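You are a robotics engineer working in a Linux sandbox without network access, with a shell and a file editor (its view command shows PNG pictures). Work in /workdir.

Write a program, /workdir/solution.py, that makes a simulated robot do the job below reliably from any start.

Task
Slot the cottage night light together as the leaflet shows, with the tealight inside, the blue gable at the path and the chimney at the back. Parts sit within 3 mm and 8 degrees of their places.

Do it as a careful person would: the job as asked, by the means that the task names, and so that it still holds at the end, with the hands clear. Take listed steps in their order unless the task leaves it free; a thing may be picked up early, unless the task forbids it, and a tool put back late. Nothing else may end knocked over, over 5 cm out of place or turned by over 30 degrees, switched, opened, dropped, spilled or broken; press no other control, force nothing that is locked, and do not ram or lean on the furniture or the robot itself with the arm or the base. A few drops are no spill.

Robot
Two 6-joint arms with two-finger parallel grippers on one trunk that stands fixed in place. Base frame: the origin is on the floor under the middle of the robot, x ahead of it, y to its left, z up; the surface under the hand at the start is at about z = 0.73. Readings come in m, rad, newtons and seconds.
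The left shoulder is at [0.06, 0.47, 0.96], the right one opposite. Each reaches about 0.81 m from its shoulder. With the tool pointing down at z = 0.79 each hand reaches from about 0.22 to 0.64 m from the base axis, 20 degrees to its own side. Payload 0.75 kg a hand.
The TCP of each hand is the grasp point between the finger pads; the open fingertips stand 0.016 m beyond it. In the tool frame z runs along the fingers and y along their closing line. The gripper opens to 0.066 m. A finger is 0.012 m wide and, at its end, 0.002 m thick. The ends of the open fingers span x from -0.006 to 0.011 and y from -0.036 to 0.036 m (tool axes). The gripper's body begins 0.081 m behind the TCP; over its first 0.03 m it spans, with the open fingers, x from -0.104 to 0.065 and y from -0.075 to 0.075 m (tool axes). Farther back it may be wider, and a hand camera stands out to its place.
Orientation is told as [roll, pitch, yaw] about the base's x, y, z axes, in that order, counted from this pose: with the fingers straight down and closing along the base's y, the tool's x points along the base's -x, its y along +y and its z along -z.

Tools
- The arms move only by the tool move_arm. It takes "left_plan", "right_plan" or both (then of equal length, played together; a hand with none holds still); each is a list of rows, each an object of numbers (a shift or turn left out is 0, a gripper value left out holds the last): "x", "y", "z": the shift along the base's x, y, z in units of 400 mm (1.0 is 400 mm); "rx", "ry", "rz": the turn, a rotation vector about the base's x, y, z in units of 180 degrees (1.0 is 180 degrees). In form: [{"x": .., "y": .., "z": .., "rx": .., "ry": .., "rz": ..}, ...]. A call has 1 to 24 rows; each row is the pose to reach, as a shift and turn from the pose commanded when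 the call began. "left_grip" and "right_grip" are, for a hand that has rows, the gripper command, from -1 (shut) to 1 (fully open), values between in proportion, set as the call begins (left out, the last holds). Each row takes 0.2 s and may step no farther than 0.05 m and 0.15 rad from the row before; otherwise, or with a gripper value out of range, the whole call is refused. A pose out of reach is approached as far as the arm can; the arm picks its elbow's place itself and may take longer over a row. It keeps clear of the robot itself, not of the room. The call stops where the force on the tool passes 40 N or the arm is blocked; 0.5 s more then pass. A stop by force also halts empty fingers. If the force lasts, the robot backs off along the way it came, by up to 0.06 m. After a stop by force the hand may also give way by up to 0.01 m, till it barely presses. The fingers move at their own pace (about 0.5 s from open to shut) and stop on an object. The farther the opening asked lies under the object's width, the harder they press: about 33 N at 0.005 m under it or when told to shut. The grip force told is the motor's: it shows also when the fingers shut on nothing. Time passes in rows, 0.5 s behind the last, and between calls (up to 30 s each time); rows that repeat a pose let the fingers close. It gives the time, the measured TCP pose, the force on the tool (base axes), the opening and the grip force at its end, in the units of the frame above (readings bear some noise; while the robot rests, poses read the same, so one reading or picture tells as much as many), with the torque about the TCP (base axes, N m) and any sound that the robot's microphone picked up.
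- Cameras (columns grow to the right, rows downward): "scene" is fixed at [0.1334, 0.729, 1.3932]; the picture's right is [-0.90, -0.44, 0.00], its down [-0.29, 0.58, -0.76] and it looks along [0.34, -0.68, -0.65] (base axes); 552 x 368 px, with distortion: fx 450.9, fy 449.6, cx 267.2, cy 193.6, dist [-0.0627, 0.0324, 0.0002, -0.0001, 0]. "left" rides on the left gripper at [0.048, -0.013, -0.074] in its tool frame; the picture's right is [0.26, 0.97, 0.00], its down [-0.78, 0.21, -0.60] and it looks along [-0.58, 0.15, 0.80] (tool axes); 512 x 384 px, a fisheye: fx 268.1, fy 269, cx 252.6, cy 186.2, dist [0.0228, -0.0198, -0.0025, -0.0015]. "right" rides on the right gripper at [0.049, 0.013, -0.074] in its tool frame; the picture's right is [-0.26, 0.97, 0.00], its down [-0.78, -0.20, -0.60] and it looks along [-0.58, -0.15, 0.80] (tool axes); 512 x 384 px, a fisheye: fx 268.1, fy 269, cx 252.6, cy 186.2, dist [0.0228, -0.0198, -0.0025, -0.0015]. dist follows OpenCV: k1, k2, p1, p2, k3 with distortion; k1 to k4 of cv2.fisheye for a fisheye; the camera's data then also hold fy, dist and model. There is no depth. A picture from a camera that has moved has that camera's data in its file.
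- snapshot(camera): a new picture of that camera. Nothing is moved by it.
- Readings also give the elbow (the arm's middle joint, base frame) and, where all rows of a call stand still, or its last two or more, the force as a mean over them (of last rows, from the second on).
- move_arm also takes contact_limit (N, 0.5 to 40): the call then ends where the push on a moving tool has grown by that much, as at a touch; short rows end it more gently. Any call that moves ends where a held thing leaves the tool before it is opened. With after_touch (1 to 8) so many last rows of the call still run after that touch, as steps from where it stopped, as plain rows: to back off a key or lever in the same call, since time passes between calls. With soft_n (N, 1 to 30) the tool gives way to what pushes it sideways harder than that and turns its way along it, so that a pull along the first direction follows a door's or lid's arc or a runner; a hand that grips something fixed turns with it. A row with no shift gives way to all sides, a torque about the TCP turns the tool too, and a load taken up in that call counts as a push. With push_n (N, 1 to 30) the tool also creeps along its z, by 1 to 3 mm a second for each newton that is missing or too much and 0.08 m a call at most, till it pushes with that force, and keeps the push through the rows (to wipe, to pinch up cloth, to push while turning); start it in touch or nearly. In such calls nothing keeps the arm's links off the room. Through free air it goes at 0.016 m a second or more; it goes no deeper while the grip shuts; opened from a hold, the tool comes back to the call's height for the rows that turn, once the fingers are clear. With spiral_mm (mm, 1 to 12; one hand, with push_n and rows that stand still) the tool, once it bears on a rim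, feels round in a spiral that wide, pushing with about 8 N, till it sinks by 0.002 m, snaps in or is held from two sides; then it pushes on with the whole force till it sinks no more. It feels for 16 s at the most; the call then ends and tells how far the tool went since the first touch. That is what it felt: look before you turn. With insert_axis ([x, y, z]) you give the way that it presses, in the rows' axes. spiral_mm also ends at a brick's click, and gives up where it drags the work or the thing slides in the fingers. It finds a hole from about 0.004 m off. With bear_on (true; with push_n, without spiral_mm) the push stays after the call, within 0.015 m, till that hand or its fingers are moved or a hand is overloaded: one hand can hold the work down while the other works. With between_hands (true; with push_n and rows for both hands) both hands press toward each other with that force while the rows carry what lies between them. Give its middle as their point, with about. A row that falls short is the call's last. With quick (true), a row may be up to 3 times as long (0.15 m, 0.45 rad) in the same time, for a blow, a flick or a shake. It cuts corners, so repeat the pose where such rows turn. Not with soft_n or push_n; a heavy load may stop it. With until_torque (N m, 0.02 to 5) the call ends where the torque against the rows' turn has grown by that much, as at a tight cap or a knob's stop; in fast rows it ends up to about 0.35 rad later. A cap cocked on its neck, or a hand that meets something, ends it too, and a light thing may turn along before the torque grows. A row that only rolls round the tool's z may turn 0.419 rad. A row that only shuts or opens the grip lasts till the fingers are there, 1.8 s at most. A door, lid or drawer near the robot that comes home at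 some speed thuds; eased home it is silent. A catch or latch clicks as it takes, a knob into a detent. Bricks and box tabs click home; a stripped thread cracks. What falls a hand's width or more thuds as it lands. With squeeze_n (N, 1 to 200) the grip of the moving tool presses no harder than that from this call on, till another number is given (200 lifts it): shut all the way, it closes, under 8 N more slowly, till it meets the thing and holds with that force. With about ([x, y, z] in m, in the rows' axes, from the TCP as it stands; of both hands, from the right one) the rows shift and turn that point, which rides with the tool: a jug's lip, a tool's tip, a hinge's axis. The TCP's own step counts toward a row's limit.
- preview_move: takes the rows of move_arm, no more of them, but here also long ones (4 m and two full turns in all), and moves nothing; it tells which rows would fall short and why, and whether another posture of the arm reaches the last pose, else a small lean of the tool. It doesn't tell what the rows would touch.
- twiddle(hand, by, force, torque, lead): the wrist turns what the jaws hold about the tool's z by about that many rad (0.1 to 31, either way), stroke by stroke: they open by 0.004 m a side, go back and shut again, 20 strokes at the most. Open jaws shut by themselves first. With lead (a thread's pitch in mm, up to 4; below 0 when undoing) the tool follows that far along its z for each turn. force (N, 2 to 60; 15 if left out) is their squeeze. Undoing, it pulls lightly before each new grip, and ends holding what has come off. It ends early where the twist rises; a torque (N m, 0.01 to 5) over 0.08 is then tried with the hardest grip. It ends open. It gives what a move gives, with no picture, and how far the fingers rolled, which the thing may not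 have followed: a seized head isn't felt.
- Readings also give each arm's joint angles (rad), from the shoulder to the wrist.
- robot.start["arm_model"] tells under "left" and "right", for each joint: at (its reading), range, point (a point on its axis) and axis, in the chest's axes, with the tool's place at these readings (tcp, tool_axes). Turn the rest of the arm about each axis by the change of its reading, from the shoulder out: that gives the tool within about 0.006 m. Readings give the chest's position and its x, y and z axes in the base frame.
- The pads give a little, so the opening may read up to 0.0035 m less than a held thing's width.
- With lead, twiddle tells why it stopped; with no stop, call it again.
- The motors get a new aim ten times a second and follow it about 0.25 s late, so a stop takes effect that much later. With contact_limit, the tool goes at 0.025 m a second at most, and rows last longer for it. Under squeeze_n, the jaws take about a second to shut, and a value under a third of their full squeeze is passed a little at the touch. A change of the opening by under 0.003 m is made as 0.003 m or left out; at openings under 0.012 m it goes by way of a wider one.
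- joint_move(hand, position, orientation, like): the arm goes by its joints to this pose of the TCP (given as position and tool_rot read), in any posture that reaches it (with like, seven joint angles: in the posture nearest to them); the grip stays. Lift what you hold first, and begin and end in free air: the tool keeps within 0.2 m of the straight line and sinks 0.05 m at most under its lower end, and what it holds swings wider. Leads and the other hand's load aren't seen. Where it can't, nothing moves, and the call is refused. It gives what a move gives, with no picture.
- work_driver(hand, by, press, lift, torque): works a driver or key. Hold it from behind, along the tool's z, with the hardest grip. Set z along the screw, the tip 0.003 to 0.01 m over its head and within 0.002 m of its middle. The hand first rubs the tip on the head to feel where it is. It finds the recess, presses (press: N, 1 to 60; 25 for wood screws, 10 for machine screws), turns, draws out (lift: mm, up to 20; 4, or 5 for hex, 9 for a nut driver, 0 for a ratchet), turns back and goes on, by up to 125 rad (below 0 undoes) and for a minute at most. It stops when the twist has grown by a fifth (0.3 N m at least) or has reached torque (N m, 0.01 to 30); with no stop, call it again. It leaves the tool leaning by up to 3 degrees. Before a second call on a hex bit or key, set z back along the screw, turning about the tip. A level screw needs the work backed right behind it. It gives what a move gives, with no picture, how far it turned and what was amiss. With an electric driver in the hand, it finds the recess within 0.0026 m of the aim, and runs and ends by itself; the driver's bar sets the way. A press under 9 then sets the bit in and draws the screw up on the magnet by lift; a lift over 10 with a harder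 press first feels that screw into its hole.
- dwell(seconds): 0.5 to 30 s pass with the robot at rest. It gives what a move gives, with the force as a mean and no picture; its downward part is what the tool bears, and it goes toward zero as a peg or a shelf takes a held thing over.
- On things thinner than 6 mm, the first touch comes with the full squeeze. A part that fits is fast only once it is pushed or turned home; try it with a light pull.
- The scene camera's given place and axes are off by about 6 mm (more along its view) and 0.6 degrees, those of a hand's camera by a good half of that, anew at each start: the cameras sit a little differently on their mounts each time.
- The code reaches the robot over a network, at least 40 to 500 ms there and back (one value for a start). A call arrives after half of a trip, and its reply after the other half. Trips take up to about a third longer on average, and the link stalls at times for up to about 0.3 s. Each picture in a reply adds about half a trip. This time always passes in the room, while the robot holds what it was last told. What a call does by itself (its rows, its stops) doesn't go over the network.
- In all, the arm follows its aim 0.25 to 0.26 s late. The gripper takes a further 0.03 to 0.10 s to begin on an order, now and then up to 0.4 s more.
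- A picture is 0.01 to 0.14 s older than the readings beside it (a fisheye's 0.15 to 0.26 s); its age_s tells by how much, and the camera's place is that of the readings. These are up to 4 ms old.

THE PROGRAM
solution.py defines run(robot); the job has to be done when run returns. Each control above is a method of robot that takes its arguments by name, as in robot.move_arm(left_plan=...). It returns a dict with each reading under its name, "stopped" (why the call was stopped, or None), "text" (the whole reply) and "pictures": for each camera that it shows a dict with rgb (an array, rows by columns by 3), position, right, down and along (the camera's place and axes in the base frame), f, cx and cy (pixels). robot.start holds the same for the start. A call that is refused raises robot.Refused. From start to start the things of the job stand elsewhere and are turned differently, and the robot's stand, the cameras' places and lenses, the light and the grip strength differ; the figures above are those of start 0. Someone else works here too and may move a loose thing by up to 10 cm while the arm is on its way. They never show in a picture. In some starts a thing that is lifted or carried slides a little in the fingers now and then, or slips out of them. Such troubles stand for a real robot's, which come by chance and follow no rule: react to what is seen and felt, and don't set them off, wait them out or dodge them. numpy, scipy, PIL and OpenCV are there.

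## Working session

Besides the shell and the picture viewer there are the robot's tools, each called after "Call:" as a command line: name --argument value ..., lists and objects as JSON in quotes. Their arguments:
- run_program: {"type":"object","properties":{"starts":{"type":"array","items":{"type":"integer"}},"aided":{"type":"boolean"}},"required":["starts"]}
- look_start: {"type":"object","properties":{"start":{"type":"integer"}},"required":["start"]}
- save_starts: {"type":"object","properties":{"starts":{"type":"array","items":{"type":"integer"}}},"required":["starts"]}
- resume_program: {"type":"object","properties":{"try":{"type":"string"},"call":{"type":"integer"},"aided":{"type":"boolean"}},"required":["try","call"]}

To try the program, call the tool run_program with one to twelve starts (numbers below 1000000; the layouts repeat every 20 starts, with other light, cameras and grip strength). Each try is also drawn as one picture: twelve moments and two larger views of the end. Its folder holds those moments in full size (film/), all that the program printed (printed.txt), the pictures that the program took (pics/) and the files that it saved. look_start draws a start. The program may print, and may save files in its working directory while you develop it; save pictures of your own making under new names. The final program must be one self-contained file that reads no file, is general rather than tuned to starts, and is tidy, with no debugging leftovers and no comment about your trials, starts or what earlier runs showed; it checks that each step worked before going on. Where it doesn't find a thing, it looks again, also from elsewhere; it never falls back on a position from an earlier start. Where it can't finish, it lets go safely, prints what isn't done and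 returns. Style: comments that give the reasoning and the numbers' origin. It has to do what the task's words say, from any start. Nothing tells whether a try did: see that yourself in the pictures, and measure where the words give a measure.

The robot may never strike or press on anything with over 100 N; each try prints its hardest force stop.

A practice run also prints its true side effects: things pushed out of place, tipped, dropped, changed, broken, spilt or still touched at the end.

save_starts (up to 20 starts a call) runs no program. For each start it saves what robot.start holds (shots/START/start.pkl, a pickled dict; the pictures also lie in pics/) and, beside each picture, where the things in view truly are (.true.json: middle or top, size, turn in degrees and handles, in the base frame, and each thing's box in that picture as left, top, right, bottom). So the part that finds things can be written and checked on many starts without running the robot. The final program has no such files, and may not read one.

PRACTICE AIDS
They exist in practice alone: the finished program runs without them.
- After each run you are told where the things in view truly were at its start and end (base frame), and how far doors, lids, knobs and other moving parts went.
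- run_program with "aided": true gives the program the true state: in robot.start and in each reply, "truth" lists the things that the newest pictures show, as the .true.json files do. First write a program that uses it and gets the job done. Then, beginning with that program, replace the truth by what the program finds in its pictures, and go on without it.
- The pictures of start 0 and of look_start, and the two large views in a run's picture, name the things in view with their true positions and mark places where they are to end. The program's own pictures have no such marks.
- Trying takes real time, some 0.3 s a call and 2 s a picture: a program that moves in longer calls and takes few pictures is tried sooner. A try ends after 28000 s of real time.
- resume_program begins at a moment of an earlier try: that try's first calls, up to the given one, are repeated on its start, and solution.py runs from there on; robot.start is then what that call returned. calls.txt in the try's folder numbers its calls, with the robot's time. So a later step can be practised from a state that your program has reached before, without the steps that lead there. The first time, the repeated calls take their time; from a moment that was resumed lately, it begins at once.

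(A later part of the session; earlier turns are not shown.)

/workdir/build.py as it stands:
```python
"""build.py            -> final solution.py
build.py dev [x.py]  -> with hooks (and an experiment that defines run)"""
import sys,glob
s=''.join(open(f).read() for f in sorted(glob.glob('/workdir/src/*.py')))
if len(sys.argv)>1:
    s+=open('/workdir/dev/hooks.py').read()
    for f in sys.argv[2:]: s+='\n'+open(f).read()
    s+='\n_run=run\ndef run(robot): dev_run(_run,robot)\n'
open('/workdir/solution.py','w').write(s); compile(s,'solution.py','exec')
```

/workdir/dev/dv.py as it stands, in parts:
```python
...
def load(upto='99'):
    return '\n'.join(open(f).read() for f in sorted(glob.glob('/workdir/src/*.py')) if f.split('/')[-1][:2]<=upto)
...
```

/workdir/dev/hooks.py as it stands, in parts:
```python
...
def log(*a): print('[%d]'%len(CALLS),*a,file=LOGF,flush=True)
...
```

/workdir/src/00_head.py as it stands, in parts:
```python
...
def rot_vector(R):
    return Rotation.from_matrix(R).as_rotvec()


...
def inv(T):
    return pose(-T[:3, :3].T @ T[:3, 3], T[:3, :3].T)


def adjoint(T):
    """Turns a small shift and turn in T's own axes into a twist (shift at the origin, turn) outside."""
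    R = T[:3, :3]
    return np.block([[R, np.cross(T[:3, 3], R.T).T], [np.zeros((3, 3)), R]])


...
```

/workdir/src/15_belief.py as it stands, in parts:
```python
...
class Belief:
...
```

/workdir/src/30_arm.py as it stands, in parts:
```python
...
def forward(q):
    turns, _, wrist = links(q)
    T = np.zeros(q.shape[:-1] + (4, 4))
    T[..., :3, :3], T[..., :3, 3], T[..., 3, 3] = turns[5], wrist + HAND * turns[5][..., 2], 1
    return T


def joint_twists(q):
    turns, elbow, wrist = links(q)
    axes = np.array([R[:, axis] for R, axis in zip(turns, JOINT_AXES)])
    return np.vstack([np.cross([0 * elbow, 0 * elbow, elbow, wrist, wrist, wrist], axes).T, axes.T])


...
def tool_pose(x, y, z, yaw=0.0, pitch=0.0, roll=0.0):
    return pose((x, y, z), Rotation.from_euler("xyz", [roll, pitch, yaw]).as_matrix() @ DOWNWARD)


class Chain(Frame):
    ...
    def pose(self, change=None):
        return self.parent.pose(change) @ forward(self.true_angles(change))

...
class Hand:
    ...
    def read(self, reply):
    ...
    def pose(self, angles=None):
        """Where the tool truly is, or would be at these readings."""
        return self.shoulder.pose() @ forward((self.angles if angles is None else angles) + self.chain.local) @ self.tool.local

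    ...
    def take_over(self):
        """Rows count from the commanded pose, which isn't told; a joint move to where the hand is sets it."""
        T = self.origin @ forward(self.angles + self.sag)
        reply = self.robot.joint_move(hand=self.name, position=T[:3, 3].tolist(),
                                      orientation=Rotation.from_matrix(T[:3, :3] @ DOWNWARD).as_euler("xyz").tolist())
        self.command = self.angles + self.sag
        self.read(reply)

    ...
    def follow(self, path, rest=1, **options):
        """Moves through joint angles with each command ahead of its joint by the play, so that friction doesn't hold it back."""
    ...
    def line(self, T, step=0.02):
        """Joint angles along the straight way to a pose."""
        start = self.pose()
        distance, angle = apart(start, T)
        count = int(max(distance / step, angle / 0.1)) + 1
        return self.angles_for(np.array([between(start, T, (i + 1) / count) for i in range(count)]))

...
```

```bash
cd /workdir && cat > dev/f1.py <<'E'
import pickle,numpy as np,sys
np.set_printoptions(linewidth=220,suppress=True,precision=1)
d=pickle.load(open('runs/008_start0/rec.pkl','rb'))
M=[m for m in d['moves'] if m[0]=='left']
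for m in M[2:56]:
    name,n,a,c0,cm,b,f,op,o,sag,play=m
    ja=np.array(d['calls'][n-1][2]['left_joint angles'])[[0,1,3,4,5,6]]*[-1,1,1,1,1,-1]
    print('%3d %2d'%(n,len(cm)),' | '.join('%6.1f %6.1f %6.1f'%((cm[-1][j]-c0[j])*1e3,(b[j]-a[j])*1e3,(cm[-1][j]-b[j])*1e3) for j in range(6)), (ja-b)*1e3)
E
python dev/f1.py
```

```text
  4  4   10.5    9.2    1.9 |   32.7   43.1   -8.9 |  139.3  105.4    4.1 |    2.2    5.2    2.0 | -178.5 -155.3  -12.9 |   -4.8   -9.8   -1.7 [-0.3 -0.3 -0.2 -6.1 -1.8  2.4]
  6  3  -11.4   -7.0   -3.4 |  -43.8  -21.3  -31.2 |   16.1   25.1   -8.7 |   -7.0   -5.2   -0.4 |  -14.8  -25.4    0.5 |   11.6    5.4    3.9 [ 0.8  0.2 -1.2  3.6  0.4  1.4]
  7  2    6.7    0.5    2.8 |   41.7   11.0   -0.5 |  -30.9  -13.7  -25.9 |    9.6    6.8    2.4 |   22.3   11.6   11.2 |   -6.4   -3.3    0.8 [ 0.4 -0.8  0.5 -8.3 -0.2  1.7]
  8  2    0.3    1.3    1.8 |  -33.3    0.1  -34.0 |   18.9   -0.5   -6.5 |   -9.2   -0.4   -6.4 |    1.8   11.2    1.8 |    8.9    1.4    8.2 [ 1.1 -0.9 -0.9 -7.9  0.6  0.3]
  9  2    0.5    1.2    1.1 |   35.0    3.6   -2.6 |  -19.8   -6.4  -20.0 |    7.3   -0.5    1.4 |  -14.0   -7.5   -4.7 |    0.3   10.3   -1.7 [-0.1  1.5 -1.6 -7.4  1.1  0. ]
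 10  2   -6.7   -4.2   -1.3 |  -32.6   -0.4  -34.8 |   22.5    7.6   -5.0 |    1.8    3.5   -0.3 |   11.5    0.2    6.6 |  -15.9  -14.2   -3.5 [  0.2  -0.1  -0.2 -14.8   2.9   0.2]
 11  2    9.6    4.8    3.4 |   -0.2   -0.9  -34.1 |  -21.1  -10.9  -15.2 |   -7.7   -3.6   -4.4 |    2.3    8.0    0.9 |   10.2    5.8    1.0 [-0.7  0.8 -1.3 -9.3 -0.1  0.4]
 12  3  -13.8   -9.9   -0.5 |   -3.7   -4.9  -33.0 |   35.5   23.1   -2.9 |    0.1   -0.5   -3.7 |  -22.0  -19.1   -2.0 |  -15.4  -16.8    2.3 [ 0.2  0.7  1.6 -6.7 -2.   1.2]
 13  2    8.1    8.3   -0.7 |   33.1    0.6   -0.4 |  -23.7   -2.4  -24.2 |    6.6    0.2    2.7 |   15.1    4.0    9.0 |   13.4   17.3   -1.6 [ 0.9  0.1  1.  -6.9 -1.   0.9]
 14  2  -12.2   -8.7   -4.3 |    0.6    3.1   -2.9 |   -3.3   -5.1  -22.3 |    0.4    0.5    2.6 |    2.1    2.9    8.2 |  -15.9   -6.8  -10.7 [ 0.6  2.  -0.9 -7.5  1.1  0.7]
 15  3   16.2    7.9    4.0 |  -41.2   -7.5  -36.6 |   28.0    6.8   -1.2 |  -11.2   -2.7   -5.9 |  -20.5   -9.4   -3.0 |   15.3   -2.4    7.0 [-0.3  0.5 -0.7 -1.8  0.5  0.1]
 16  2    2.3    2.9    3.4 |   -1.7   -4.2  -34.1 |    3.2    6.8   -4.8 |   -2.5   -2.3   -6.2 |   -2.1   -6.0    0.9 |   11.7   12.5    6.2 [-0.3 -0.2  0.5  2.5 -0.5 -0.4]
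 17  2   -6.6   -0.4   -2.9 |   34.5    2.7   -2.4 |  -21.7   -4.4  -22.0 |   -0.3   -8.5    2.0 |   12.9    5.6    8.2 |   -6.8   -0.2   -0.4 [ 0.1  0.  -0.1 19.  -1.1  1.8]
 18  2   -2.4   -3.5   -1.8 |   12.1   15.9   -6.1 |  -19.0  -26.2  -14.9 |   19.5   19.7    1.8 |   16.0   22.1    2.1 |   -4.8   -6.5    1.3 [  0.6   2.2  -1.9 -19.7   2.8   1.3]
 19  2    7.1    5.4   -0.0 |  -35.7   -1.6  -40.3 |   25.1    4.1    6.1 |  -12.2  -12.5    2.2 |  -15.1   -3.3   -9.6 |    7.7    8.5    0.5 [ 0.2 -0.3 -1.1  3.9  1.1 -0.2]
 20  2  -10.3   -7.1   -3.3 |   -2.2   -8.3  -34.2 |    3.0   10.7   -1.6 |   12.4   12.5    2.1 |   -2.8   -7.5   -4.9 |  -12.8  -10.3   -2.0 [  0.3   0.1  -0.8 -20.6  -0.5  -1. ]
 21  2    7.9    2.2    2.4 |   -0.6   -0.8  -33.9 |    2.3    3.1   -2.4 |  -19.1  -11.0   -5.9 |   -3.0   -6.4   -1.5 |   11.0    5.1    4.0 [ 0.1  0.9 -0.9  0.4  0.9 -0.1]
 22  2   -6.3   -0.2   -3.7 |    0.2    0.7  -34.4 |  -18.9   -6.0  -15.3 |   -2.0  -10.2    2.3 |   12.4   10.3    0.5 |   -0.0    7.4   -3.4 [ 0.2  0.2  0.1 22.6 -0.4  0.6]
 23  2   -0.1   -1.0   -2.9 |   -0.5   -3.1  -31.7 |   23.1   14.1   -6.3 |   14.2   12.5    4.0 |  -15.9  -16.2    0.8 |   -6.0   -4.1   -5.3 [-0.8  1.3 -0.1 -1.9  1.8 -0.3]
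 24  3    7.8    0.7    4.2 |   45.3   18.8   -5.2 |  -18.9   -8.7  -16.6 |   -7.9   -0.1   -3.8 |   -7.7   -6.5   -0.4 |   -4.7  -11.3    1.2 [ 0.5 -0.5 -0.4 -1.8  1.3  1. ]
 25  2    1.1    1.3    3.9 |  -37.5   -5.2  -37.5 |   25.7    8.6    0.5 |   -1.8   -1.9   -3.7 |   -1.2    1.2   -2.9 |   12.6   10.9    2.9 [-0.9 -0.3  0.   0.1  0.1  0.1]
 26  2   -0.3    1.8    1.8 |   -0.3   -1.4  -36.4 |  -18.9   -4.8  -13.6 |    0.1   -3.8    0.3 |   -2.4    0.2   -5.5 |  -10.3   -1.2   -6.2 [ 0.4 -0.9 -0.2  7.  -0.1 -0.7]
 27  4   -8.1   -3.9   -2.3 |   41.9   10.8   -5.3 |   34.0   21.1   -0.6 |   10.0    7.8    2.4 |  -23.5  -23.5   -5.6 |   -3.1   -6.1   -3.2 [ 1.3 -0.6 -0.3 -5.8  0.4  0.4]
 28  2    7.9    5.1    0.4 |  -32.9   -3.8  -34.4 |  -23.1   -6.0  -17.7 |   -9.8   -5.2   -2.2 |   -0.0   -5.9    0.3 |    9.0    6.7   -0.9 [-0.9  1.2 -1.2  3.4  1.2  0.7]
 29  2   -9.3   -4.1   -4.8 |   34.9    3.2   -2.6 |   19.0    6.8   -5.5 |    7.4   -0.3    5.6 |    9.0    6.7    2.6 |   -9.7   -4.0   -6.6 [ 0.2  1.  -3.   4.7  3.6  1.7]
 30  3    6.8    2.2   -0.2 |  -90.9  -63.6  -29.9 | -179.2 -164.3  -20.3 |    1.7    4.1    3.2 |  213.2  211.5    4.4 |    0.3   -2.5   -3.9 [-0.   0.6 -0.7 -4.3  1.1  2.1]
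 31 17  -36.4  -35.6   -1.0 |  159.5  142.4  -12.8 | -213.8 -229.5   -4.6 |   -2.3    2.0   -1.1 |   95.9  105.7   -5.4 | 1477.0 1474.7   -1.5 [ 0.5  1.2 -2.2 -9.4  2.4  0.5]
 32  7   11.2    5.6    4.5 |   73.2   71.1  -10.8 |  277.7  264.4    8.8 |  -10.4   -5.4   -6.1 | -350.9 -341.8  -14.5 |   -6.9  -11.1    2.7 [-0.1  0.   0.4  3.   0.3  1.6]
 34  2    1.9    3.6    2.2 |  -33.7   -3.0  -42.7 |  -18.2   -0.1   -9.8 |   -9.0  -12.7   -1.0 |   -3.1   -9.8   -7.9 |   29.3   24.7    6.2 [ 0.7 -0.2 -0.9 29.1  1.   1.8]
 35  2   -8.3   -3.0   -3.2 |    0.1   -4.9  -37.7 |   -0.5   -2.2   -8.0 |   11.1    6.6    3.5 |   15.6    6.3    1.4 |   -8.5   -0.2   -2.1 [ 0.7 -0.2  1.3 17.5 -0.3  2. ]
 36  2    6.6    0.5    2.9 |   37.0    2.9   -3.6 |   19.7   19.4   -7.8 |   -7.5   -4.3    0.3 |    0.3   -1.4    3.1 |   -2.3   -4.0   -0.4 [ 0.2 -0.2 -1.1 24.8  1.1  1. ]
 37  3   -7.0   -1.7   -2.5 |   10.1   13.6   -7.1 |  -49.3  -42.6  -14.5 |   23.7   18.5    5.5 |   13.7   12.5    4.3 |   -1.9   -0.6   -1.7 [ -0.2   0.2  -0.5 -12.6   1.6   1.6]
 38  2    6.6    1.5    2.6 |  -35.5   -0.7  -41.8 |   29.3    6.6    8.2 |   -6.8    0.9   -2.2 |    2.9   11.5   -4.2 |   -1.3   -2.7   -0.4 [  0.3   0.9  -0.1 -13.5   0.1   0.3]
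 39  2   -6.9   -3.3   -1.0 |   -2.8   -4.6  -40.0 |    4.7   10.5    2.4 |   -1.7    0.5   -4.4 |  -17.6  -14.0   -7.9 |    7.4    2.5    4.5 [ -0.4   0.5  -1.6 -12.1   2.1   1.8]
 40  2    9.3    6.0    2.3 |   -6.0   -7.7  -38.3 |    8.8   11.5   -0.3 |   -1.3   -1.3   -4.3 |   -9.9  -13.2   -4.6 |  -13.1   -6.6   -1.9 [  0.6  -0.8  -1.2 -10.7   1.2   1.4]
 41  2   -8.7   -5.5   -0.9 |   33.7    3.6   -8.2 |  -20.7   -8.0  -13.1 |    0.0   -1.0   -3.4 |   12.2    7.0    0.6 |   -0.4   -3.2    0.8 [-0.9 -0.4 -0.2 -9.7  1.2 -1.4]
 42  2    8.8    6.0    1.8 |  -33.9   -2.5  -39.6 |   23.2    9.1    1.0 |    7.0    3.8   -0.2 |  -12.8   -8.3   -3.9 |    8.7    2.8    6.8 [  0.    0.1  -0.3 -17.5   2.5   1.8]
 43  3  -10.9   -6.7   -2.5 |   -3.3   -4.8  -38.1 |    3.4    5.4   -1.0 |  -20.6  -21.3    0.5 |    0.1   -0.8   -3.1 |  -10.5   -1.7   -2.0 [-0.3  2.  -2.7 24.7  1.3  1.5]
 44  2    7.7    5.5   -0.3 |   33.5    3.6   -8.2 |  -20.0   -7.9  -13.0 |   12.7    9.4    3.7 |    9.0    6.7   -0.8 |   -2.8   -0.6   -4.2 [ 0.2 -0.6  0.3  6.3 -0.4  0.1]
 45  2   -9.8  -10.9    0.9 |  -34.1   -0.4  -41.9 |   24.0    7.0    3.9 |   -8.8    2.4   -7.4 |  -14.9   -6.6   -9.0 |   -2.2  -10.7    4.3 [ 0.1 -0.2 -1.8  0.9  1.2  1.8]
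 46  3    9.9   10.5    0.3 |   39.0    6.8   -9.7 |  -40.2  -24.2  -12.1 |   10.0   -0.0    2.6 |   26.5   17.4    0.1 |   10.3   14.5    0.2 [ 0.6 -0.1  0.5  0.9  1.8  0.4]
 47  2  -12.6  -13.6    1.3 |    0.2    0.5  -10.0 |   20.0    7.9   -0.0 |    4.0    7.8   -1.2 |    0.1    0.3   -0.2 |  -16.1  -16.0    0.1 [  0.2  -0.5  -0.4 -13.9  -0.5   0.4]
 48  3   13.0   14.0    0.3 |   -0.3    0.2  -10.5 |  -23.9   -9.6  -14.3 |   -9.8   -9.7   -1.3 |   -0.2    1.6   -2.0 |   11.9   12.0   -0.0 [ 0.2 -0.8  0.2  4.8  0.9  0.4]
 49  2  -10.1   -8.4   -1.3 |  -39.6  -10.4  -39.8 |   39.1   22.0    2.8 |   19.4   18.0    0.1 |  -24.1  -17.6   -8.4 |   -6.9   -4.2   -2.8 [ -0.3   1.6  -2.8 -31.2   3.5   1.6]
 50  2   10.3    7.1    1.9 |   34.8    2.2   -7.2 |  -18.9   -3.5  -12.5 |  -10.6   -7.6   -2.9 |    9.5    2.6   -1.5 |    9.2    2.5    3.9 [ -0.4   0.4  -1.3 -14.6   1.    2. ]
 51  2   -8.7   -6.7   -0.0 |    0.6    1.6   -8.2 |   20.7    4.8    3.4 |    9.0    5.2    0.9 |  -11.1   -3.2   -9.4 |    0.7    2.6    2.1 [ -0.7  -1.1  -0.  -26.8   0.2  -0.5]
 52  3   10.0    6.6    3.3 |   15.8   13.2   -5.5 |  -21.8   -6.4  -12.0 |  -18.8  -15.4   -2.5 |   -9.5  -16.3   -2.6 |   -7.9   -6.4    0.5 [-0.3 -0.3 -0.6  4.6  0.4  0.8]
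 53  2   -8.7   -5.5    0.1 |    2.6    1.2   -4.1 |   20.7   12.5   -3.8 |    8.6    9.2   -3.1 |   15.8    6.5    6.7 |   10.4    6.4    4.6 [  0.2   2.5  -3.1 -13.6   2.9  -0.6]
 54  2    8.8    4.8    4.1 |    1.4    5.3   -8.0 |  -27.9  -19.8  -11.9 |  -12.6   -9.5   -6.2 |    0.3    9.9   -2.8 |   -8.0   -5.1    1.7 [0.4 0.2 0.6 4.9 0.1 1.5]
 55  4   -7.9   -0.8   -2.9 |    7.5    7.6   -8.0 |   34.3   16.6    5.7 |    8.9    1.0    1.8 |  -36.4  -26.9  -12.4 |    9.1    7.9    2.9 [-0.7 -0.4 -0.   3.9  0.9  0.6]
 56  2   -1.1   -3.3   -0.8 |   -0.0   -1.0   -7.0 |  -18.3    2.3  -14.9 |    1.9    5.4   -1.7 |   -0.5  -11.5   -1.4 |  -10.8   -5.2   -2.6 [ 0.5  0.6 -2.3 -6.5  2.5  1.8]
 57  2    8.2    5.1    2.3 |    1.0   -0.3   -5.7 |   -2.6    0.6  -18.1 |   -9.5   -7.3   -3.9 |   20.0    8.6   10.0 |    6.4    0.7    3.1 [-0.6  0.9 -2.9  6.8  3.9  1.1]
 58  5   -8.9   -3.4   -3.2 | -141.2 -113.0  -33.9 | -261.0 -262.5  -16.6 |    9.8    3.8    2.1 |  370.7  375.9    4.8 |   -6.3   -5.8    2.6 [ 0.9  0.9 -0.4  0.   1.9  1.9]
 59 10  687.2  682.7    1.3 | -257.6 -285.7   -5.8 |  502.9  500.1  -13.8 |    0.0    2.6   -0.5 | -213.3 -207.5   -1.0 |  192.2  185.2    9.6 [-0.8  0.6 -1.5 -5.6  1.4 -0.3]
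```

```bash
cd /workdir && cat > dev/f2.py <<'E'
import pickle,numpy as np,sys
np.set_printoptions(linewidth=220,suppress=True,precision=1)
d=pickle.load(open('runs/008_start0/rec.pkl','rb'))
C=d['calls']
for i,c in enumerate(C[:14]+C[125:140]):
    r=c[2]; print(c[0],r['time_s'],*[ (np.array(r[k])*1e3) for k in('right_position','right_tool_rot','right_joint angles','left_joint angles','left_contact_force')])
E
python dev/f2.py; cat runs/008_start0/calls.txt | head -20
```

```text
joint_move 0.8 [ 418.3 -235.9  971.6] [-10.  12.   2.] [ 579.  271.    0. 1508.   -2. 1379.  578.] [ 930.  410.    0. 1089.    0. 1665.  925.] [-300.  600. 3000.]
move_arm 2.8 [ 418.4 -235.9  971.7] [-10.  12.   2.] [ 579.  271.    0. 1506.   -2. 1381.  578.] [ 515.  -21.    0. 1817.    0. 1361.  515.] [ 9400. -6500.  2600.]
move_arm 5.0 [ 418.4 -235.9  971.8] [-10.  12.   2.] [ 579.  272.    0. 1506.   -2. 1381.  578.] [1025.  604.    0. 1070.    3. 1485. 1014.] [-8600. 13600. -3000.]
move_arm 6.4 [ 418.5 -235.9  971.8] [-10.  12.   4.] [ 579.  272.    0. 1506.   -2. 1381.  578.] [1016.  646.    0. 1176.   -3. 1326. 1023.] [ 1500. -3300.  4500.]
dwell 8.0 [ 418.5 -235.9  971.9] [-10.  12.   4.] [ 579.  272.    0. 1506.   -2. 1381.  578.] [1016.  646.    0. 1180.   -3. 1325. 1023.] [ 1800. -1700.  3400.]
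move_arm 9.2 [ 418.5 -235.9  971.9] [-10.  12.   4.] [ 579.  272.    0. 1506.   -2. 1381.  578.] [1021.  625.    0. 1204.    2. 1300. 1018.] [  8800. -15100.  -1000.]
move_arm 10.1 [ 418.5 -235.9  972. ] [-10.  12.   4.] [ 579.  272.    0. 1506.   -2. 1381.  578.] [1021.  635.    0. 1192.   -3. 1311. 1021.] [-7400. 12300.  -400.]
move_arm 11.1 [ 418.6 -235.9  972. ] [-10.  12.   4.] [ 579.  272.    0. 1506.   -2. 1381.  578.] [1019.  635.    0. 1190.   -3. 1323. 1021.] [ 4200. -6600. -3400.]
move_arm 12.1 [ 418.6 -235.9  972. ] [-10.  12.   4.] [ 579.  272.    0. 1504.   -2. 1381.  578.] [1019.  641.    0. 1183.   -3. 1316. 1011.] [-6100. 10300.   500.]
move_arm 13.1 [ 418.6 -235.9  972. ] [-10.  12.   4.] [ 579.  272.    0. 1504.   -3. 1381.  578.] [1023.  639.    0. 1192.   -7. 1318. 1025.] [  9500. -15100.  -2600.]
move_arm 14.1 [ 418.6 -235.9  972. ] [-10.  12.   4.] [ 579.  272.    0. 1504.   -3. 1381.  578.] [1019.  639.    0. 1180.   -5. 1323. 1019.] [ -200.   500. -4900.]
move_arm 15.3 [ 418.7 -235.7  971.9] [-10.  10.   4.] [ 579.  272.    0. 1504.   -3. 1381.  578.] [1028.  634.    0. 1206.   -3. 1302. 1035.] [  8600. -12700.  -1100.]
move_arm 16.3 [ 418.7 -235.7  971.9] [-10.  10.   4.] [ 579.  272.    0. 1504.   -3. 1381.  578.] [1019.  634.    0. 1203.   -3. 1307. 1018.] [-7700. 11600.  -300.]
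move_arm 17.3 [ 418.7 -235.7  971.9] [-10.  10.   4.] [ 579.  272.    0. 1504.   -3. 1381.  578.] [1028.  639.    0. 1196.   -3. 1312. 1025.] [-7000. 12000. -1200.]
move_arm 153.2 [329.2 -28.8 893.2] [ 9. -4.  9.] [1023.  628.    0. 1196.    2. 1309. 1012.] [ 510.   -9.    0. 1799.    2. 1365.  508.] [-3200.  1200.   300.]
move_arm 154.4 [331.4 -31.3 885.2] [7. 4. 3.] [1014.  637.    0. 1208.    9. 1295. 1007.] [ 510.   -7.    0. 1799.    2. 1365.  508.] [-2700.  1700.  -700.]
move_arm 155.3 [329.2 -28.  893.2] [16.  0.  4.] [1019.  627.    0. 1196.    9. 1306. 1014.] [ 510.   -7.    0. 1799.    2. 1365.  508.] [-2700.  1800.   100.]
move_arm 156.5 [330.7 -32.2 884.2] [ 7.  5. -5.] [1014.  634.    0. 1215.    9. 1290. 1016.] [ 510.   -7.    0. 1799.    2. 1365.  508.] [-2600.   600. -1200.]
move_arm 157.7 [330.3 -29.8 895.5] [ 4.  0. 11.] [1019.  630.    0. 1182.    2. 1326. 1009.] [ 510.   -7.    0. 1799.    2. 1365.  508.] [-2300.  1400.  -500.]
move_arm 158.7 [328.7 -31.4 888.8] [-2. -3.  9.] [1023.  630.    0. 1206.   -3. 1306. 1014.] [ 510.   -7.    0. 1799.    2. 1365.  508.] [-1800.   300.  -900.]
move_arm 159.7 [330.3 -29.2 892.2] [ 0.  5. 11.] [1019.  639.    0. 1178.    5. 1328. 1007.] [ 510.   -7.    0. 1799.    2. 1365.  508.] [-2200.  1000.  -900.]
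move_arm 160.7 [332.2 -28.5 891.6] [ 0.  0. -7.] [1019.  644.    0. 1175.    0. 1323. 1025.] [ 510.   -7.    0. 1799.    2. 1365.  508.] [-1600.   800.   300.]
move_arm 161.7 [330.9 -31.2 889.7] [-9.  9. -7.] [1016.  642.    0. 1182.    3. 1330. 1021.] [ 508.   -7.    0. 1799.    2. 1365.  508.] [-2300.   900.   100.]
move_arm 162.7 [331.9 -27.  893.1] [12.  0.  7.] [1018.  639.    0. 1175.    7. 1318. 1009.] [ 508.   -7.    0. 1798.    2. 1365.  508.] [-2200.  1000.  -200.]
move_arm 163.8 [330.3 -30.9 887.4] [-5. -9. -4.] [1023.  637.    0. 1199.  -10. 1307. 1028.] [ 508.   -7.    0. 1798.    2. 1365.  508.] [-2100.   300.  -100.]
move_arm 164.8 [330.8 -30.3 888.9] [ -7. -11.   2.] [1023.  639.    0. 1192.  -12. 1312. 1025.] [ 508.   -7.    0. 1798.    2. 1365.  508.] [-1100.   900.   300.]
move_arm 165.8 [331.3 -30.6 886.6] [-5. -5.  2.] [1021.  642.    0. 1194.   -7. 1309. 1019.] [ 508.   -7.    0. 1798.    2. 1365.  508.] [-2100.  1900.  -200.]
move_arm 167.0 [330.9 -31.3 882.4] [-9. -4.  2.] [1021.  646.    0. 1201.   -7. 1302. 1019.] [ 508.   -7.    0. 1798.    2. 1365.  508.] [-2100.   500.   200.]
move_arm 168.0 [329.3 -29.9 881.4] [2. 2. 0.] [1019.  644.    0. 1208.    3. 1290. 1018.] [ 508.   -7.    0. 1798.    2. 1365.  508.] [-900.  300.  600.]
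1 0.8 s joint_move
2 2.8 s move_arm
3 5.0 s move_arm
4 6.4 s move_arm
5 8.0 s dwell
6 9.2 s move_arm
7 10.1 s move_arm
8 11.1 s move_arm
9 12.1 s move_arm
10 13.1 s move_arm
11 14.1 s move_arm
12 15.3 s move_arm
13 16.3 s move_arm
14 17.3 s move_arm
15 18.5 s move_arm
16 19.5 s move_arm
17 20.5 s move_arm
18 21.5 s move_arm
19 22.4 s move_arm
20 23.4 s move_arm
```

```bash
cd /workdir && cat > dev/f3.py <<'E'
import sys; sys.path.insert(0,'dev')
from dv import *
np.set_printoptions(linewidth=220,suppress=True,precision=2)
for run in ('008_start0','008_start1'):
  d=pickle.load(open(f'runs/{run}/rec.pkl','rb'))
  for side in('left','right'):
    M=[m for m in d['moves'] if m[0]==side]
    groups=[];cur=[]
    for m in M:
        if np.abs(m[4][-1]-m[3]).max()>.06:
            if len(cur)>10: groups.append(cur)
            cur=[]
        else: cur.append(m)
    R=[];X=[];W=[]
    for g in groups:
        dc=np.array([m[4][-1]-m[3] for m in g])*1e3; e=np.array([m[4][-1]-m[5] for m in g])*1e3
        # best play model per joint
        res=np.zeros_like(e); ws=[]
        for j in range(6):
            best=None
            for w in np.arange(0,20,.25):
                z=0;zs=[]
                for x in dc[:,j]: z=np.clip(z+x,-w,w); zs.append(z)
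                r=(e[:,j]-zs); r=r-r[1:].mean()
                if best is None or r[1:].std()<best[0]: best=(r[1:].std(),w,r)
            res[:,j]=best[2]; ws.append(best[1])
        W.append(ws)
        q=g[0][5]; J=adjoint(inv(pose(forward(q)[:3,3])))@joint_twists(q)
        R.append(res[1:]); X.append(res[1:]@J.T)
    R=np.vstack(R);X=np.vstack(X)
    print(run,side,'w',np.mean(W,0),'res',R.std(0),'cart',X.std(0),'lag1',[round(np.corrcoef(X[1:,j],X[:-1,j])[0,1],2) for j in range(6)])
print(np.corrcoef(R.T));print(np.corrcoef(X.T))
E
python dev/f3.py
```

```text
008_start0 left w [ 2.19 14.31  7.75  2.31  3.94  2.38] res [1.46 1.84 3.07 2.49 3.27 2.91] cart [0.55 0.59 0.69 2.67 2.7  2.53] lag1 [np.float64(-0.21), np.float64(0.12), np.float64(0.06), np.float64(0.09), np.float64(-0.14), np.float64(0.06)]
008_start0 right w [ 2.38 13.62  6.12  2.56  2.31  2.25] res [1.45 1.92 3.2  2.39 2.71 3.04] cart [0.63 0.6  0.77 2.83 1.97 2.14] lag1 [np.float64(0.0), np.float64(0.12), np.float64(0.07), np.float64(-0.0), np.float64(0.06), np.float64(-0.04)]
008_start1 left w [ 3.25 13.69  6.75  2.62  3.44  2.62] res [1.35 2.55 4.5  1.84 3.71 3.31] cart [0.69 0.78 0.89 2.62 2.36 2.95] lag1 [np.float64(0.25), np.float64(0.03), np.float64(0.09), np.float64(-0.25), np.float64(-0.14), np.float64(0.1)]
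008_start1 right w [ 3.06 14.06  8.44  2.31  3.75  1.88] res [1.34 2.65 3.64 2.2  3.4  2.85] cart [0.57 0.63 0.92 2.77 2.55 2.23] lag1 [np.float64(0.21), np.float64(0.13), np.float64(-0.01), np.float64(0.07), np.float64(-0.12), np.float64(0.13)]
[[ 1.   -0.03  0.01 -0.62 -0.06  0.61]
 [-0.03  1.   -0.71  0.01  0.54  0.14]
 [ 0.01 -0.71  1.   -0.01 -0.72 -0.04]
 [-0.62  0.01 -0.01  1.   -0.03 -0.49]
 [-0.06  0.54 -0.72 -0.03  1.    0.04]
 [ 0.61  0.14 -0.04 -0.49  0.04  1.  ]]
[[ 1.    0.27  0.26  0.27 -0.31  0.06]
 [ 0.27  1.    0.33  0.49 -0.34  0.03]
 [ 0.26  0.33  1.    0.52 -0.43  0.2 ]
 [ 0.27  0.49  0.52  1.   -0.27  0.12]
 [-0.31 -0.34 -0.43 -0.27  1.   -0.22]
 [ 0.06  0.03  0.2   0.12 -0.22  1.  ]]
```

```bash
cd /workdir && cat > dev/x2.py <<'E'
def run(robot):
    B=Belief(); h=Hand(robot,B,'left'); h.take_over()
    h.follow(h.line(tool_pose(.36,.3,1.0),.04)); T=tool_pose(.33,.1,.92); h.follow(h.line(T))
    def go(tag,rows,**o):
        a=h.pose(); r=robot.move_arm(left_plan=rows,**o); h.read(r); b=h.pose()
        log(tag,r['time_s'],(b[:3,3]-T[:3,3])*1e3,rot_vector(b[:3,:3]@T[:3,:3].T)*1e3,'F',h.force,r['stopped'])
    for n in (1,4,12):
        for i in range(7): go('zero%d'%n,[{'x':0}]*n)
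    for i in range(4): go('grip',[{'x':0}]*3,left_grip=(-1)**i*.5)
    for i in range(14): go('step.5',[{'x':.0005/.4}])
    for i in range(14): go('step-.5 cl',[{'x':-.0005/.4}],contact_limit=10)
    for i in range(10): go('down2',[{'z':-.002/.4}])
    for i in range(6): go('down2+6rest',[{'z':-.002/.4}]*7)
    for i in range(6): go('down2 cl',[{'z':-.002/.4}],contact_limit=10)
    for i in range(3):
        go('up',[{'z':.02/.4}]); go('push',[{'z':0}]*2,push_n=3)
        h.take_over(); h.follow(h.line(T))
E
python build.py dev dev/x2.py
```

```text
(no output)
```

Call:
run_program --starts '[0]' --aided true

```text
start 0: the program ran to its end; ended at 105 s after 90 calls; force stops 0; side effects: none; picture: runs/009_start0/film.png
truly, at the start (base frame, m): cottage base middle [0.483, -0.01, 0.738], turned -95.0 degrees; door gable middle [0.476, 0.388, 0.783], turned -78.0 degrees; side wall panel middle [0.41, 0.374, 0.76], turned -78.0 degrees; tabbed tree half middle [0.348, 0.36, 0.769], turned -78.0 degrees; picket fence middle [0.288, 0.348, 0.753], turned -78.0 degrees; window gable middle [0.501, 0.27, 0.783], turned -78.0 degrees; side wall panel middle [0.435, 0.256, 0.76], turned -78.0 degrees; tabbed tree half middle [0.373, 0.243, 0.769], turned -78.0 degrees; picket fence middle [0.313, 0.23, 0.753], turned -78.0 degrees; pointed tree half middle [0.443, -0.36, 0.769], turned -91.0 degrees; pointed tree half middle [0.508, -0.361, 0.769], turned -91.0 degrees; battery tealight middle [0.464, -0.259, 0.762], turned -98.0 degrees; cottage roof middle [0.583, -0.396, 0.772], turned -73.0 degrees; chimney pot middle [0.596, -0.224, 0.743], turned 88.0 degrees; snowman figure middle [0.432, -0.471, 0.755], turned -146.0 degrees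; roof board middle [0.415, -0.284, 0.736], turned -91.0 degrees
truly, at the end (base frame, m): cottage base middle [0.483, -0.01, 0.738], turned -95.0 degrees; door gable middle [0.476, 0.388, 0.783], turned -78.0 degrees; side wall panel middle [0.41, 0.374, 0.76], turned -78.0 degrees; tabbed tree half middle [0.348, 0.36, 0.769], turned -78.0 degrees; picket fence middle [0.288, 0.348, 0.753], turned -78.0 degrees; window gable middle [0.501, 0.27, 0.783], turned -78.0 degrees; side wall panel middle [0.435, 0.256, 0.76], turned -78.0 degrees; tabbed tree half middle [0.373, 0.243, 0.769], turned -78.0 degrees; picket fence middle [0.313, 0.23, 0.753], turned -78.0 degrees; pointed tree half middle [0.443, -0.36, 0.769], turned -91.0 degrees; pointed tree half middle [0.508, -0.361, 0.769], turned -91.0 degrees; battery tealight middle [0.464, -0.259, 0.762], turned -98.0 degrees; cottage roof middle [0.583, -0.396, 0.772], turned -73.0 degrees; chimney pot middle [0.596, -0.224, 0.743], turned 88.0 degrees; snowman figure middle [0.432, -0.471, 0.755], turned -146.0 degrees; roof board middle [0.415, -0.284, 0.736], turned -91.0 degrees
```

```bash
cd /workdir && cat runs/009_start0/log.txt | cut -c1-150; python -c "
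import pickle
d=pickle.load(open('runs/009_start0/rec.pkl','rb'))
for c in d['calls']:
    if 'push_n' in c[1]: print(c[2]['text'][:600]); break
"
```

```text
[4] zero1 6.6 [-1.5 -1.1 -4.6] [ 7.    2.   -0.01] F [-4.9  6.5 -1.4] None
[5] zero1 7.4 [-1.5 -1.2 -4.6] [ 7.    2.   -0.01] F [-4.1  6.8 -0.8] None
[6] zero1 8.2 [-1.5 -1.3 -4.6] [ 7.    2.   -0.01] F [-3.8  5.7 -1.1] None
[7] zero1 8.9 [-1.5 -1.3 -4.5] [ 7.    2.   -0.01] F [-3.6  5.8 -0.9] None
[8] zero1 9.7 [-1.4 -1.4 -4.5] [ 7.    2.   -0.01] F [-3.9  4.4 -0.5] None
[9] zero1 10.5 [-1.4 -1.5 -4.5] [ 7.    2.   -0.01] F [-3.2  5.9 -0.5] None
[10] zero1 11.3 [-1.4 -1.5 -4.4] [ 7.    2.   -0.01] F [-3.3  4.8  0.1] None
[11] zero4 12.7 [-1.3 -1.3 -4.6] [ 7.    2.   -0.01] F [-3.8  4.5 -0.2] None
[12] zero4 14.1 [-1.2 -1.4 -4.6] [ 7.    2.   -0.01] F [-3.   4.6 -0.2] None
[13] zero4 15.5 [-1.2 -1.4 -4.6] [ 7.    2.   -0.01] F [-2.2  4.6  0.2] None
[14] zero4 16.9 [-1.2 -1.5 -4.6] [ 7.    2.   -0.01] F [-2.7  3.9 -0.2] None
[15] zero4 18.2 [-1.2 -1.6 -4.6] [ 7.    2.   -0.01] F [-2.   3.9  0.8] None
[16] zero4 19.6 [-1.2 -1.6 -4.6] [ 7. -0. -0.] F [-2.1  3.5  0.3] None
[17] zero4 21.0 [-1.2 -1.6 -4.6] [ 7.   -0.01 -2.  ] F [-2.7  2.9  0.7] None
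[18] zero12 24.0 [-1.2 -1.7 -4.7] [ 7.   -0.01 -2.  ] F [-1.7  3.2 -0.2] None
[19] zero12 27.0 [-1.2 -1.8 -4.7] [ 7.   -0.01 -2.  ] F [-2.3  2.2 -0.3] None
[20] zero12 30.0 [-1.2 -1.8 -4.8] [ 7.    1.99 -2.01] F [-1.   2.8  0.3] None
[21] zero12 33.0 [-1.  -2.1 -4.8] [ 7.    1.99 -2.01] F [-0.9  2.1  0.6] None
[22] zero12 36.0 [-1.  -2.1 -4.9] [ 7.    1.99 -2.01] F [-1.8  0.8 -0.7] None
[23] zero12 38.9 [-1.  -2.1 -4.9] [ 9.    1.99 -2.01] F [-0.6  0.6  0.4] None
[24] zero12 41.9 [-1.1 -2.1 -5. ] [ 9.    1.99 -2.01] F [-0.7  1.1  0.7] None
[25] grip 43.3 [-1.1 -2.2 -5. ] [ 9.    1.99 -2.01] F [-1.6  3.4  0.8] None
[26] grip 44.7 [-1.1 -2.3 -5. ] [ 7.    1.99 -2.01] F [-3.2  2.2  0. ] None
[27] grip 46.1 [-1.2 -2.4 -5. ] [ 7.    1.99 -2.01] F [-2.1  3.6 -0.7] None
[28] grip 47.5 [-1.2 -2.5 -5. ] [ 7.    2.99 -2.01] F [-2.   2.7 -0.5] None
[29] step.5 48.3 [-1.1 -2.5 -5. ] [ 7.    2.99 -2.01] F [-3.   2.8 -0.1] None
[30] step.5 49.1 [-0.6 -2.1 -5. ] [ 7.01  3.99 -4.01] F [-3.3  5.5 -1.9] None
[31] step.5 49.9 [-0.5 -2.1 -4.9] [ 7.01  3.99 -4.01] F [-4.2  4.7 -2. ] None
[32] step.5 50.6 [-0.1 -1.8 -4.5] [ 7.01  3.99 -4.01] F [-5.2  9.  -1.1] None
[33] step.5 51.4 [ 0.3 -1.6 -4.5] [ 7.01  3.99 -4.01] F [-5.7  8.1 -1.1] None
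[34] step.5 52.2 [ 0.4 -1.7 -4.4] [ 7.01  3.99 -4.01] F [-5.8  7.7 -0.7] None
[35] step.5 53.0 [ 1.  -1.5 -4.4] [ 7.01  3.99 -4.01] F [-6.6  9.7 -1.5] None
[36] step.5 53.8 [ 2.  -2.3 -4.3] [ 5.    1.99 -3.  ] F [-7.8  9.6 -2.1] None
[37] step.5 54.6 [ 2.5 -2.1 -4.2] [ 5.01  3.99 -3.01] F [-6.2  9.  -2.1] None
[38] step.5 55.4 [ 2.9 -1.8 -4.2] [ 5.01  3.99 -3.01] F [-7.8  9.3 -1.8] None
[39] step.5 56.1 [ 3.4 -1.6 -4.1] [ 7.01  2.99 -4.01] F [-7.6  8.9 -2.2] None
[40] step.5 56.9 [ 4.  -1.1 -4.4] [ 7.01  2.99 -4.01] F [-6.5  6.4 -0.2] None
[41] step.5 57.7 [ 4.7 -2.  -4.6] [ 7.01  2.99 -4.01] F [-8.   8.9 -1.4] None
[42] step.5 58.5 [ 5.4 -1.4 -4.6] [ 7.01  2.99 -4.01] F [-6.9  8.9 -1.3] None
[43] step-.5 cl 59.3 [ 5.5 -1.4 -4.6] [ 7.01  2.99 -4.01] F [-5.8  8.1 -1. ] None
[44] step-.5 cl 60.1 [ 5.5 -1.5 -4.5] [ 7.01  2.99 -4.01] F [-2.2  2.2  0.4] None
[45] step-.5 cl 60.9 [ 5.5 -1.5 -4.5] [ 7.01  2.99 -4.01] F [-3.2  2.8  0.1] None
[46] step-.5 cl 61.7 [ 5.5 -1.6 -4.6] [ 7.01  2.99 -4.01] F [-2.8  1.7  0.9] None
[47] step-.5 cl 62.5 [ 5.5 -1.6 -4.6] [ 7.01  2.99 -4.01] F [-0.7  2.4  1. ] None
[48] step-.5 cl 63.2 [ 4.9 -2.3 -4.5] [ 7.01  2.99 -4.01] F [ 2.9 -3.5  2.1] None
[49] step-.5 cl 64.0 [ 4.8 -2.2 -4.6] [ 7.01  2.99 -4.01] F [ 2.7 -2.3  1.5] None
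[50] step-.5 cl 64.8 [ 4.8 -2.2 -4.8] [ 7.01  2.99 -4.01] F [ 2.3 -1.9  1.2] None
[51] step-.5 cl 65.6 [ 3.8 -2.4 -4.9] [ 7.01  2.99 -4.01] F [ 3.  -3.1  1.8] None
[52] step-.5 cl 66.4 [ 3.3 -2.8 -4.9] [ 7.01  2.99 -4.01] F [ 3.3 -4.1  2.5] None
[53] step-.5 cl 67.2 [ 2.4 -2.5 -6. ] [ 8.    4.99 -2.02] F [ 4.3 -6.2  1.7] None
[54] step-.5 cl 68.0 [ 2.2 -2.6 -6.1] [ 8.01  4.98 -4.02] F [ 4.9 -6.   2.9] None
[55] step-.5 cl 68.8 [ 1.6 -3.  -5.8] [10.01  5.98 -3.03] F [ 5.  -5.1  1.4] None
[56] step-.5 cl 69.6 [ 0.7 -2.3 -6.9] [12.02  8.98 -4.05] F [ 5.3 -7.7  1.5] None
[57] down2 70.3 [ 0.8 -2.3 -8.2] [10.01  6.98 -4.03] F [ 5.8 -6.6  1.6] None
[58] down2 71.1 [ 0.7 -2.4 -8.7] [ 9.01  4.98 -4.02] F [ 4.  -5.8  2.3] None
[59] down2 71.9 [ 0.8 -2.6 -9.5] [ 7.01  3.99 -4.01] F [ 4.  -4.9  2.3] None
[60] down2 72.7 [  1.1  -2.9 -10.4] [ 5.    1.99 -3.  ] F [ 3.5 -3.8  3.2] None
[61] down2 73.5 [  0.6  -2.4 -12.8] [ 5.    1.99 -3.  ] F [ 2.4 -4.1  4.1] None
[62] down2 74.3 [  0.8  -2.7 -13.1] [ 2.  2. -3.] F [ 3.4 -3.2  3.1] None
[63] down2 75.1 [  1.1  -2.9 -13.8] [-0. -2. -4.] F [ 1.9 -2.   4. ] None
[64] down2 75.9 [  0.7  -2.5 -15.6] [-0. -2. -4.] F [ 1.4 -1.5  4.4] None
[65] down2 76.7 [  0.7  -2.5 -17.3] [-0. -0. -4.] F [ 0.7 -0.7  3.7] None
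[66] down2 77.4 [  0.5  -2.6 -19.9] [-0. -0. -4.] F [ 2.3 -2.1  3.7] None
[67] down2+6rest 79.4 [  0.9  -3.  -21.8] [-0. -0. -4.] F [ 1.  -0.9  4.7] None
[68] down2+6rest 81.4 [  0.6  -2.8 -23.2] [-0. -2. -4.] F [ 0.8 -1.1  4.7] None
[69] down2+6rest 83.4 [  0.7  -3.  -26.4] [ 0.  0. -4.] F [ 2.4 -2.8  3.6] None
[70] down2+6rest 85.4 [  0.4  -2.8 -28.4] [ 2.  2. -3.] F [-0.5  1.   3.5] None
[71] down2+6rest 87.4 [  0.6  -3.  -29.9] [ 0.  0. -3.] F [ 1.6 -2.   2.9] None
[72] down2+6rest 89.4 [  0.5  -2.7 -31.6] [-0. -0. -3.] F [ 0.4 -1.5  4.1] None
[73] down2 cl 90.2 [  0.5  -3.  -33.6] [-0. -0. -3.] F [ 0.5 -1.2  2.7] None
[74] down2 cl 90.9 [  0.5  -2.9 -34.9] [-2. -2. -3.] F [ 1.2 -1.5  4.4] None
[75] down2 cl 91.7 [  0.8  -3.3 -38. ] [ 0.  0. -3.] F [ 0.4 -1.4  4.2] None
[76] down2 cl 92.5 [  0.5  -2.9 -39.5] [-0. -0. -3.] F [ 2.2 -1.1  3.3] None
[77] down2 cl 93.3 [  0.6  -3.2 -41.8] [ 0.  0. -3.] F [ 1.8 -1.1  3.7] None
[78] down2 cl 94.1 [  0.6  -3.4 -43.2] [-2.  0. -3.] F [ 1.5 -0.8  3.6] None
[79] up 94.9 [ -2.7   1.2 -40.3] [26.02 18.97 -2.25] F [ 0.2 -0.2 -5.7] None
[80] push 95.9 [ -2.9   0.9 -39.9] [26.01 16.99 -1.22] F [ 2.7 -2.5 -3.6] None
[83] up 98.6 [ 1.7 -0.4 23.1] [-3.99 -3.01  3.99] F [ 0.5 -1.  -5. ] None
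[84] push 99.6 [ 2.  -0.6 23.6] [-3.99 -5.01  3.99] F [ 3.3 -5.5 -1.7] None
[87] up 102.4 [-2.1  2.3  4.3] [ 19.1   15.89 -12.15] F [-1.8  3.  -4.5] None
[88] push 103.4 [-2.   2.2  4.8] [ 19.1   15.89 -12.15] F [ 0.2 -1.7 -1.1] None
[90] cpu 0.54558962 wall 69.56499671936035
time_s: 95.9
left_position: [0.3271, 0.1009, 0.8801]
left_tool_rot: [0.026, 0.017, -0.001]
left_contact_force: [2.7, -2.5, -3.6]
left_mean force: [1.53, -1.5, -3.94]
left_wrist_torque: [0.22, 0.22, 0.0]
left_opening: 0.0161
left_grasp_force: 0.1
left_joint angles: [0.944, 0.466, 0.0, 1.524, 0.0, 1.187, 0.941]
left_elbow: [0.17, 0.3178, 1.201]
right_position: [0.4186, -0.2352, 0.9716]
right_tool_rot: [-0.012, 0.012, 0.003]
right_contact_force: [-0.2, -0.1, 0.3]
right_mean force: [-0.31, -0.4, 0.0]
right_wrist_torque: [-0.01, -0.01, -0.03]
right_opening: 0.0661
right_grasp_force: 0.1
right_joint
```

```bash
cd /workdir && cat > dev/x2.py <<'E'
def run(robot):
    B=Belief(); h=Hand(robot,B,'left'); h.take_over()
    h.follow(h.line(tool_pose(.36,.3,1.0),.04)); T=tool_pose(.33,.1,.92); h.follow(h.line(T))
    def go(rows,**o):
        r=robot.move_arm(left_plan=rows,**o); h.read(r); b=h.pose()
        return np.r_[(b[:3,3]-T[:3,3])*1e3,rot_vector(b[:3,:3]@T[:3,:3].T)*1e3]
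    def test(tag,key,size,n,rest=0,after=False,reps=7,**o):
        out=[]
        for i in range(2*reps):
            s=(-1)**i*size/(.4 if key in 'xyz' else np.pi)
            a=go([{key:s*(k+1)/n} for k in range(n)]+[{key:s}]*rest,**o)
            b=go([{'x':0}]) if after else a
            c=go([{'x':(-1)**i*.00002/.4}]) if after else a
            out.append(np.r_[a,b,c])
        out=np.array(out)[2:]; sd=np.sqrt((out[::2].var(0,ddof=1)+out[1::2].var(0,ddof=1))/2)
        log(tag,'travel',out[::2,:6].mean(0)-out[1::2,:6].mean(0),'sd',sd[:6],*([sd[6:12],sd[12:],np.abs(out[:,6:12]-out[:,:6]).mean(0)] if after else []))
    test('10mm 1row','x',.01,1,after=True)
    test('10mm 1row+4','x',.01,1,4)
    test('10mm 10row','x',.01,10)
    test('10mm cl','x',.01,1,contact_limit=20)
    test('5mm','x',.005,1)
    test('3mm','x',.003,1)
    test('30mm','x',.03,3)
    test('rz10','rz',.01,1)
    test('rz30','rz',.03,1,after=True)
    test('rx30','rx',.03,1)
    test('z10','z',.01,2)
E
python build.py dev dev/x2.py
```

```text
(no output)
```

Call:
run_program --starts '[0]' --aided true

```text
start 0: the program ran to its end; ended at 219 s after 213 calls; force stops 0; side effects: none; picture: runs/010_start0/film.png
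truly, at the start (base frame, m): cottage base middle [0.483, -0.01, 0.738], turned -95.0 degrees; door gable middle [0.476, 0.388, 0.783], turned -78.0 degrees; side wall panel middle [0.41, 0.374, 0.76], turned -78.0 degrees; tabbed tree half middle [0.348, 0.36, 0.769], turned -78.0 degrees; picket fence middle [0.288, 0.348, 0.753], turned -78.0 degrees; window gable middle [0.501, 0.27, 0.783], turned -78.0 degrees; side wall panel middle [0.435, 0.256, 0.76], turned -78.0 degrees; tabbed tree half middle [0.373, 0.243, 0.769], turned -78.0 degrees; picket fence middle [0.313, 0.23, 0.753], turned -78.0 degrees; pointed tree half middle [0.443, -0.36, 0.769], turned -91.0 degrees; pointed tree half middle [0.508, -0.361, 0.769], turned -91.0 degrees; battery tealight middle [0.464, -0.259, 0.762], turned -98.0 degrees; cottage roof middle [0.583, -0.396, 0.772], turned -73.0 degrees; chimney pot middle [0.596, -0.224, 0.743], turned 88.0 degrees; snowman figure middle [0.432, -0.471, 0.755], turned -146.0 degrees; roof board middle [0.415, -0.284, 0.736], turned -91.0 degrees
truly, at the end (base frame, m): cottage base middle [0.483, -0.01, 0.738], turned -95.0 degrees; door gable middle [0.476, 0.388, 0.783], turned -78.0 degrees; side wall panel middle [0.41, 0.374, 0.76], turned -78.0 degrees; tabbed tree half middle [0.348, 0.36, 0.769], turned -78.0 degrees; picket fence middle [0.288, 0.348, 0.753], turned -78.0 degrees; window gable middle [0.501, 0.27, 0.783], turned -78.0 degrees; side wall panel middle [0.435, 0.256, 0.76], turned -78.0 degrees; tabbed tree half middle [0.373, 0.243, 0.769], turned -78.0 degrees; picket fence middle [0.313, 0.23, 0.753], turned -78.0 degrees; pointed tree half middle [0.443, -0.36, 0.769], turned -91.0 degrees; pointed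 tree half middle [0.508, -0.361, 0.769], turned -91.0 degrees; battery tealight middle [0.464, -0.259, 0.762], turned -98.0 degrees; cottage roof middle [0.583, -0.396, 0.772], turned -73.0 degrees; chimney pot middle [0.596, -0.224, 0.743], turned 88.0 degrees; snowman figure middle [0.432, -0.471, 0.755], turned -146.0 degrees; roof board middle [0.415, -0.284, 0.736], turned -91.0 degrees
```

```bash
cd /workdir && cat runs/010_start0/log.txt
```

```text
[45] 10mm 1row travel [ 7.7   1.35  4.23 -9.06 -6.09  4.8 ] sd [0.44 0.52 0.59 1.29 1.19 0.6 ] [0.39 0.35 0.31 0.73 0.77 0.37] [0.39 0.35 0.31 0.73 0.77 0.37] [0.27 0.32 0.43 1.17 0.92 0.34]
[59] 10mm 1row+4 travel [  8.13   0.58   4.95 -11.05  -7.76   3.18] sd [0.39 0.46 0.46 1.03 0.79 0.81]
[73] 10mm 10row travel [ 6.65  0.43  4.27 -8.86 -6.46  0.8 ] sd [0.34 0.3  0.28 0.69 1.01 0.72]
[87] 10mm cl travel [ 7.08  0.92  4.   -9.54 -6.6   3.31] sd [0.3  0.5  0.51 1.19 1.01 0.69]
[101] 5mm travel [ 1.65  0.88  0.13 -0.83  0.17  0.01] sd [0.44 0.26 0.48 0.7  0.78 0.01]
[115] 3mm travel [ 0.1   0.    0.07 -0.   -0.   -0.  ] sd [0.19 0.09 0.23 0.   0.   0.  ]
[129] 30mm travel [ 27.45   0.82   7.67 -16.24 -10.56   4.11] sd [0.35 0.24 0.34 0.69 0.36 0.29]
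[143] rz10 travel [ 0.1   0.02 -0.1   0.32 -0.14  1.83] sd [0.28 0.09 0.33 1.07 1.04 2.33]
[185] rz30 travel [-0.15 -0.15 -0.18 -0.99  1.24 19.99] sd [0.35 0.26 0.97 1.67 1.19 2.83] [0.31 0.27 0.92 1.75 1.53 2.59] [0.32 0.21 0.89 1.75 1.45 2.48] [0.06 0.04 0.11 0.33 0.24 0.59]
[199] rx30 travel [-0.65  2.43  2.35 19.49 -0.52  1.24] sd [0.38 0.41 0.61 1.07 1.56 0.35]
[213] z10 travel [-1.9   2.65  0.68 13.68  9.49  1.28] sd [0.12 0.15 0.39 0.94 0.86 0.65]
[213] cpu 0.78012428 wall 152.4487648010254
```

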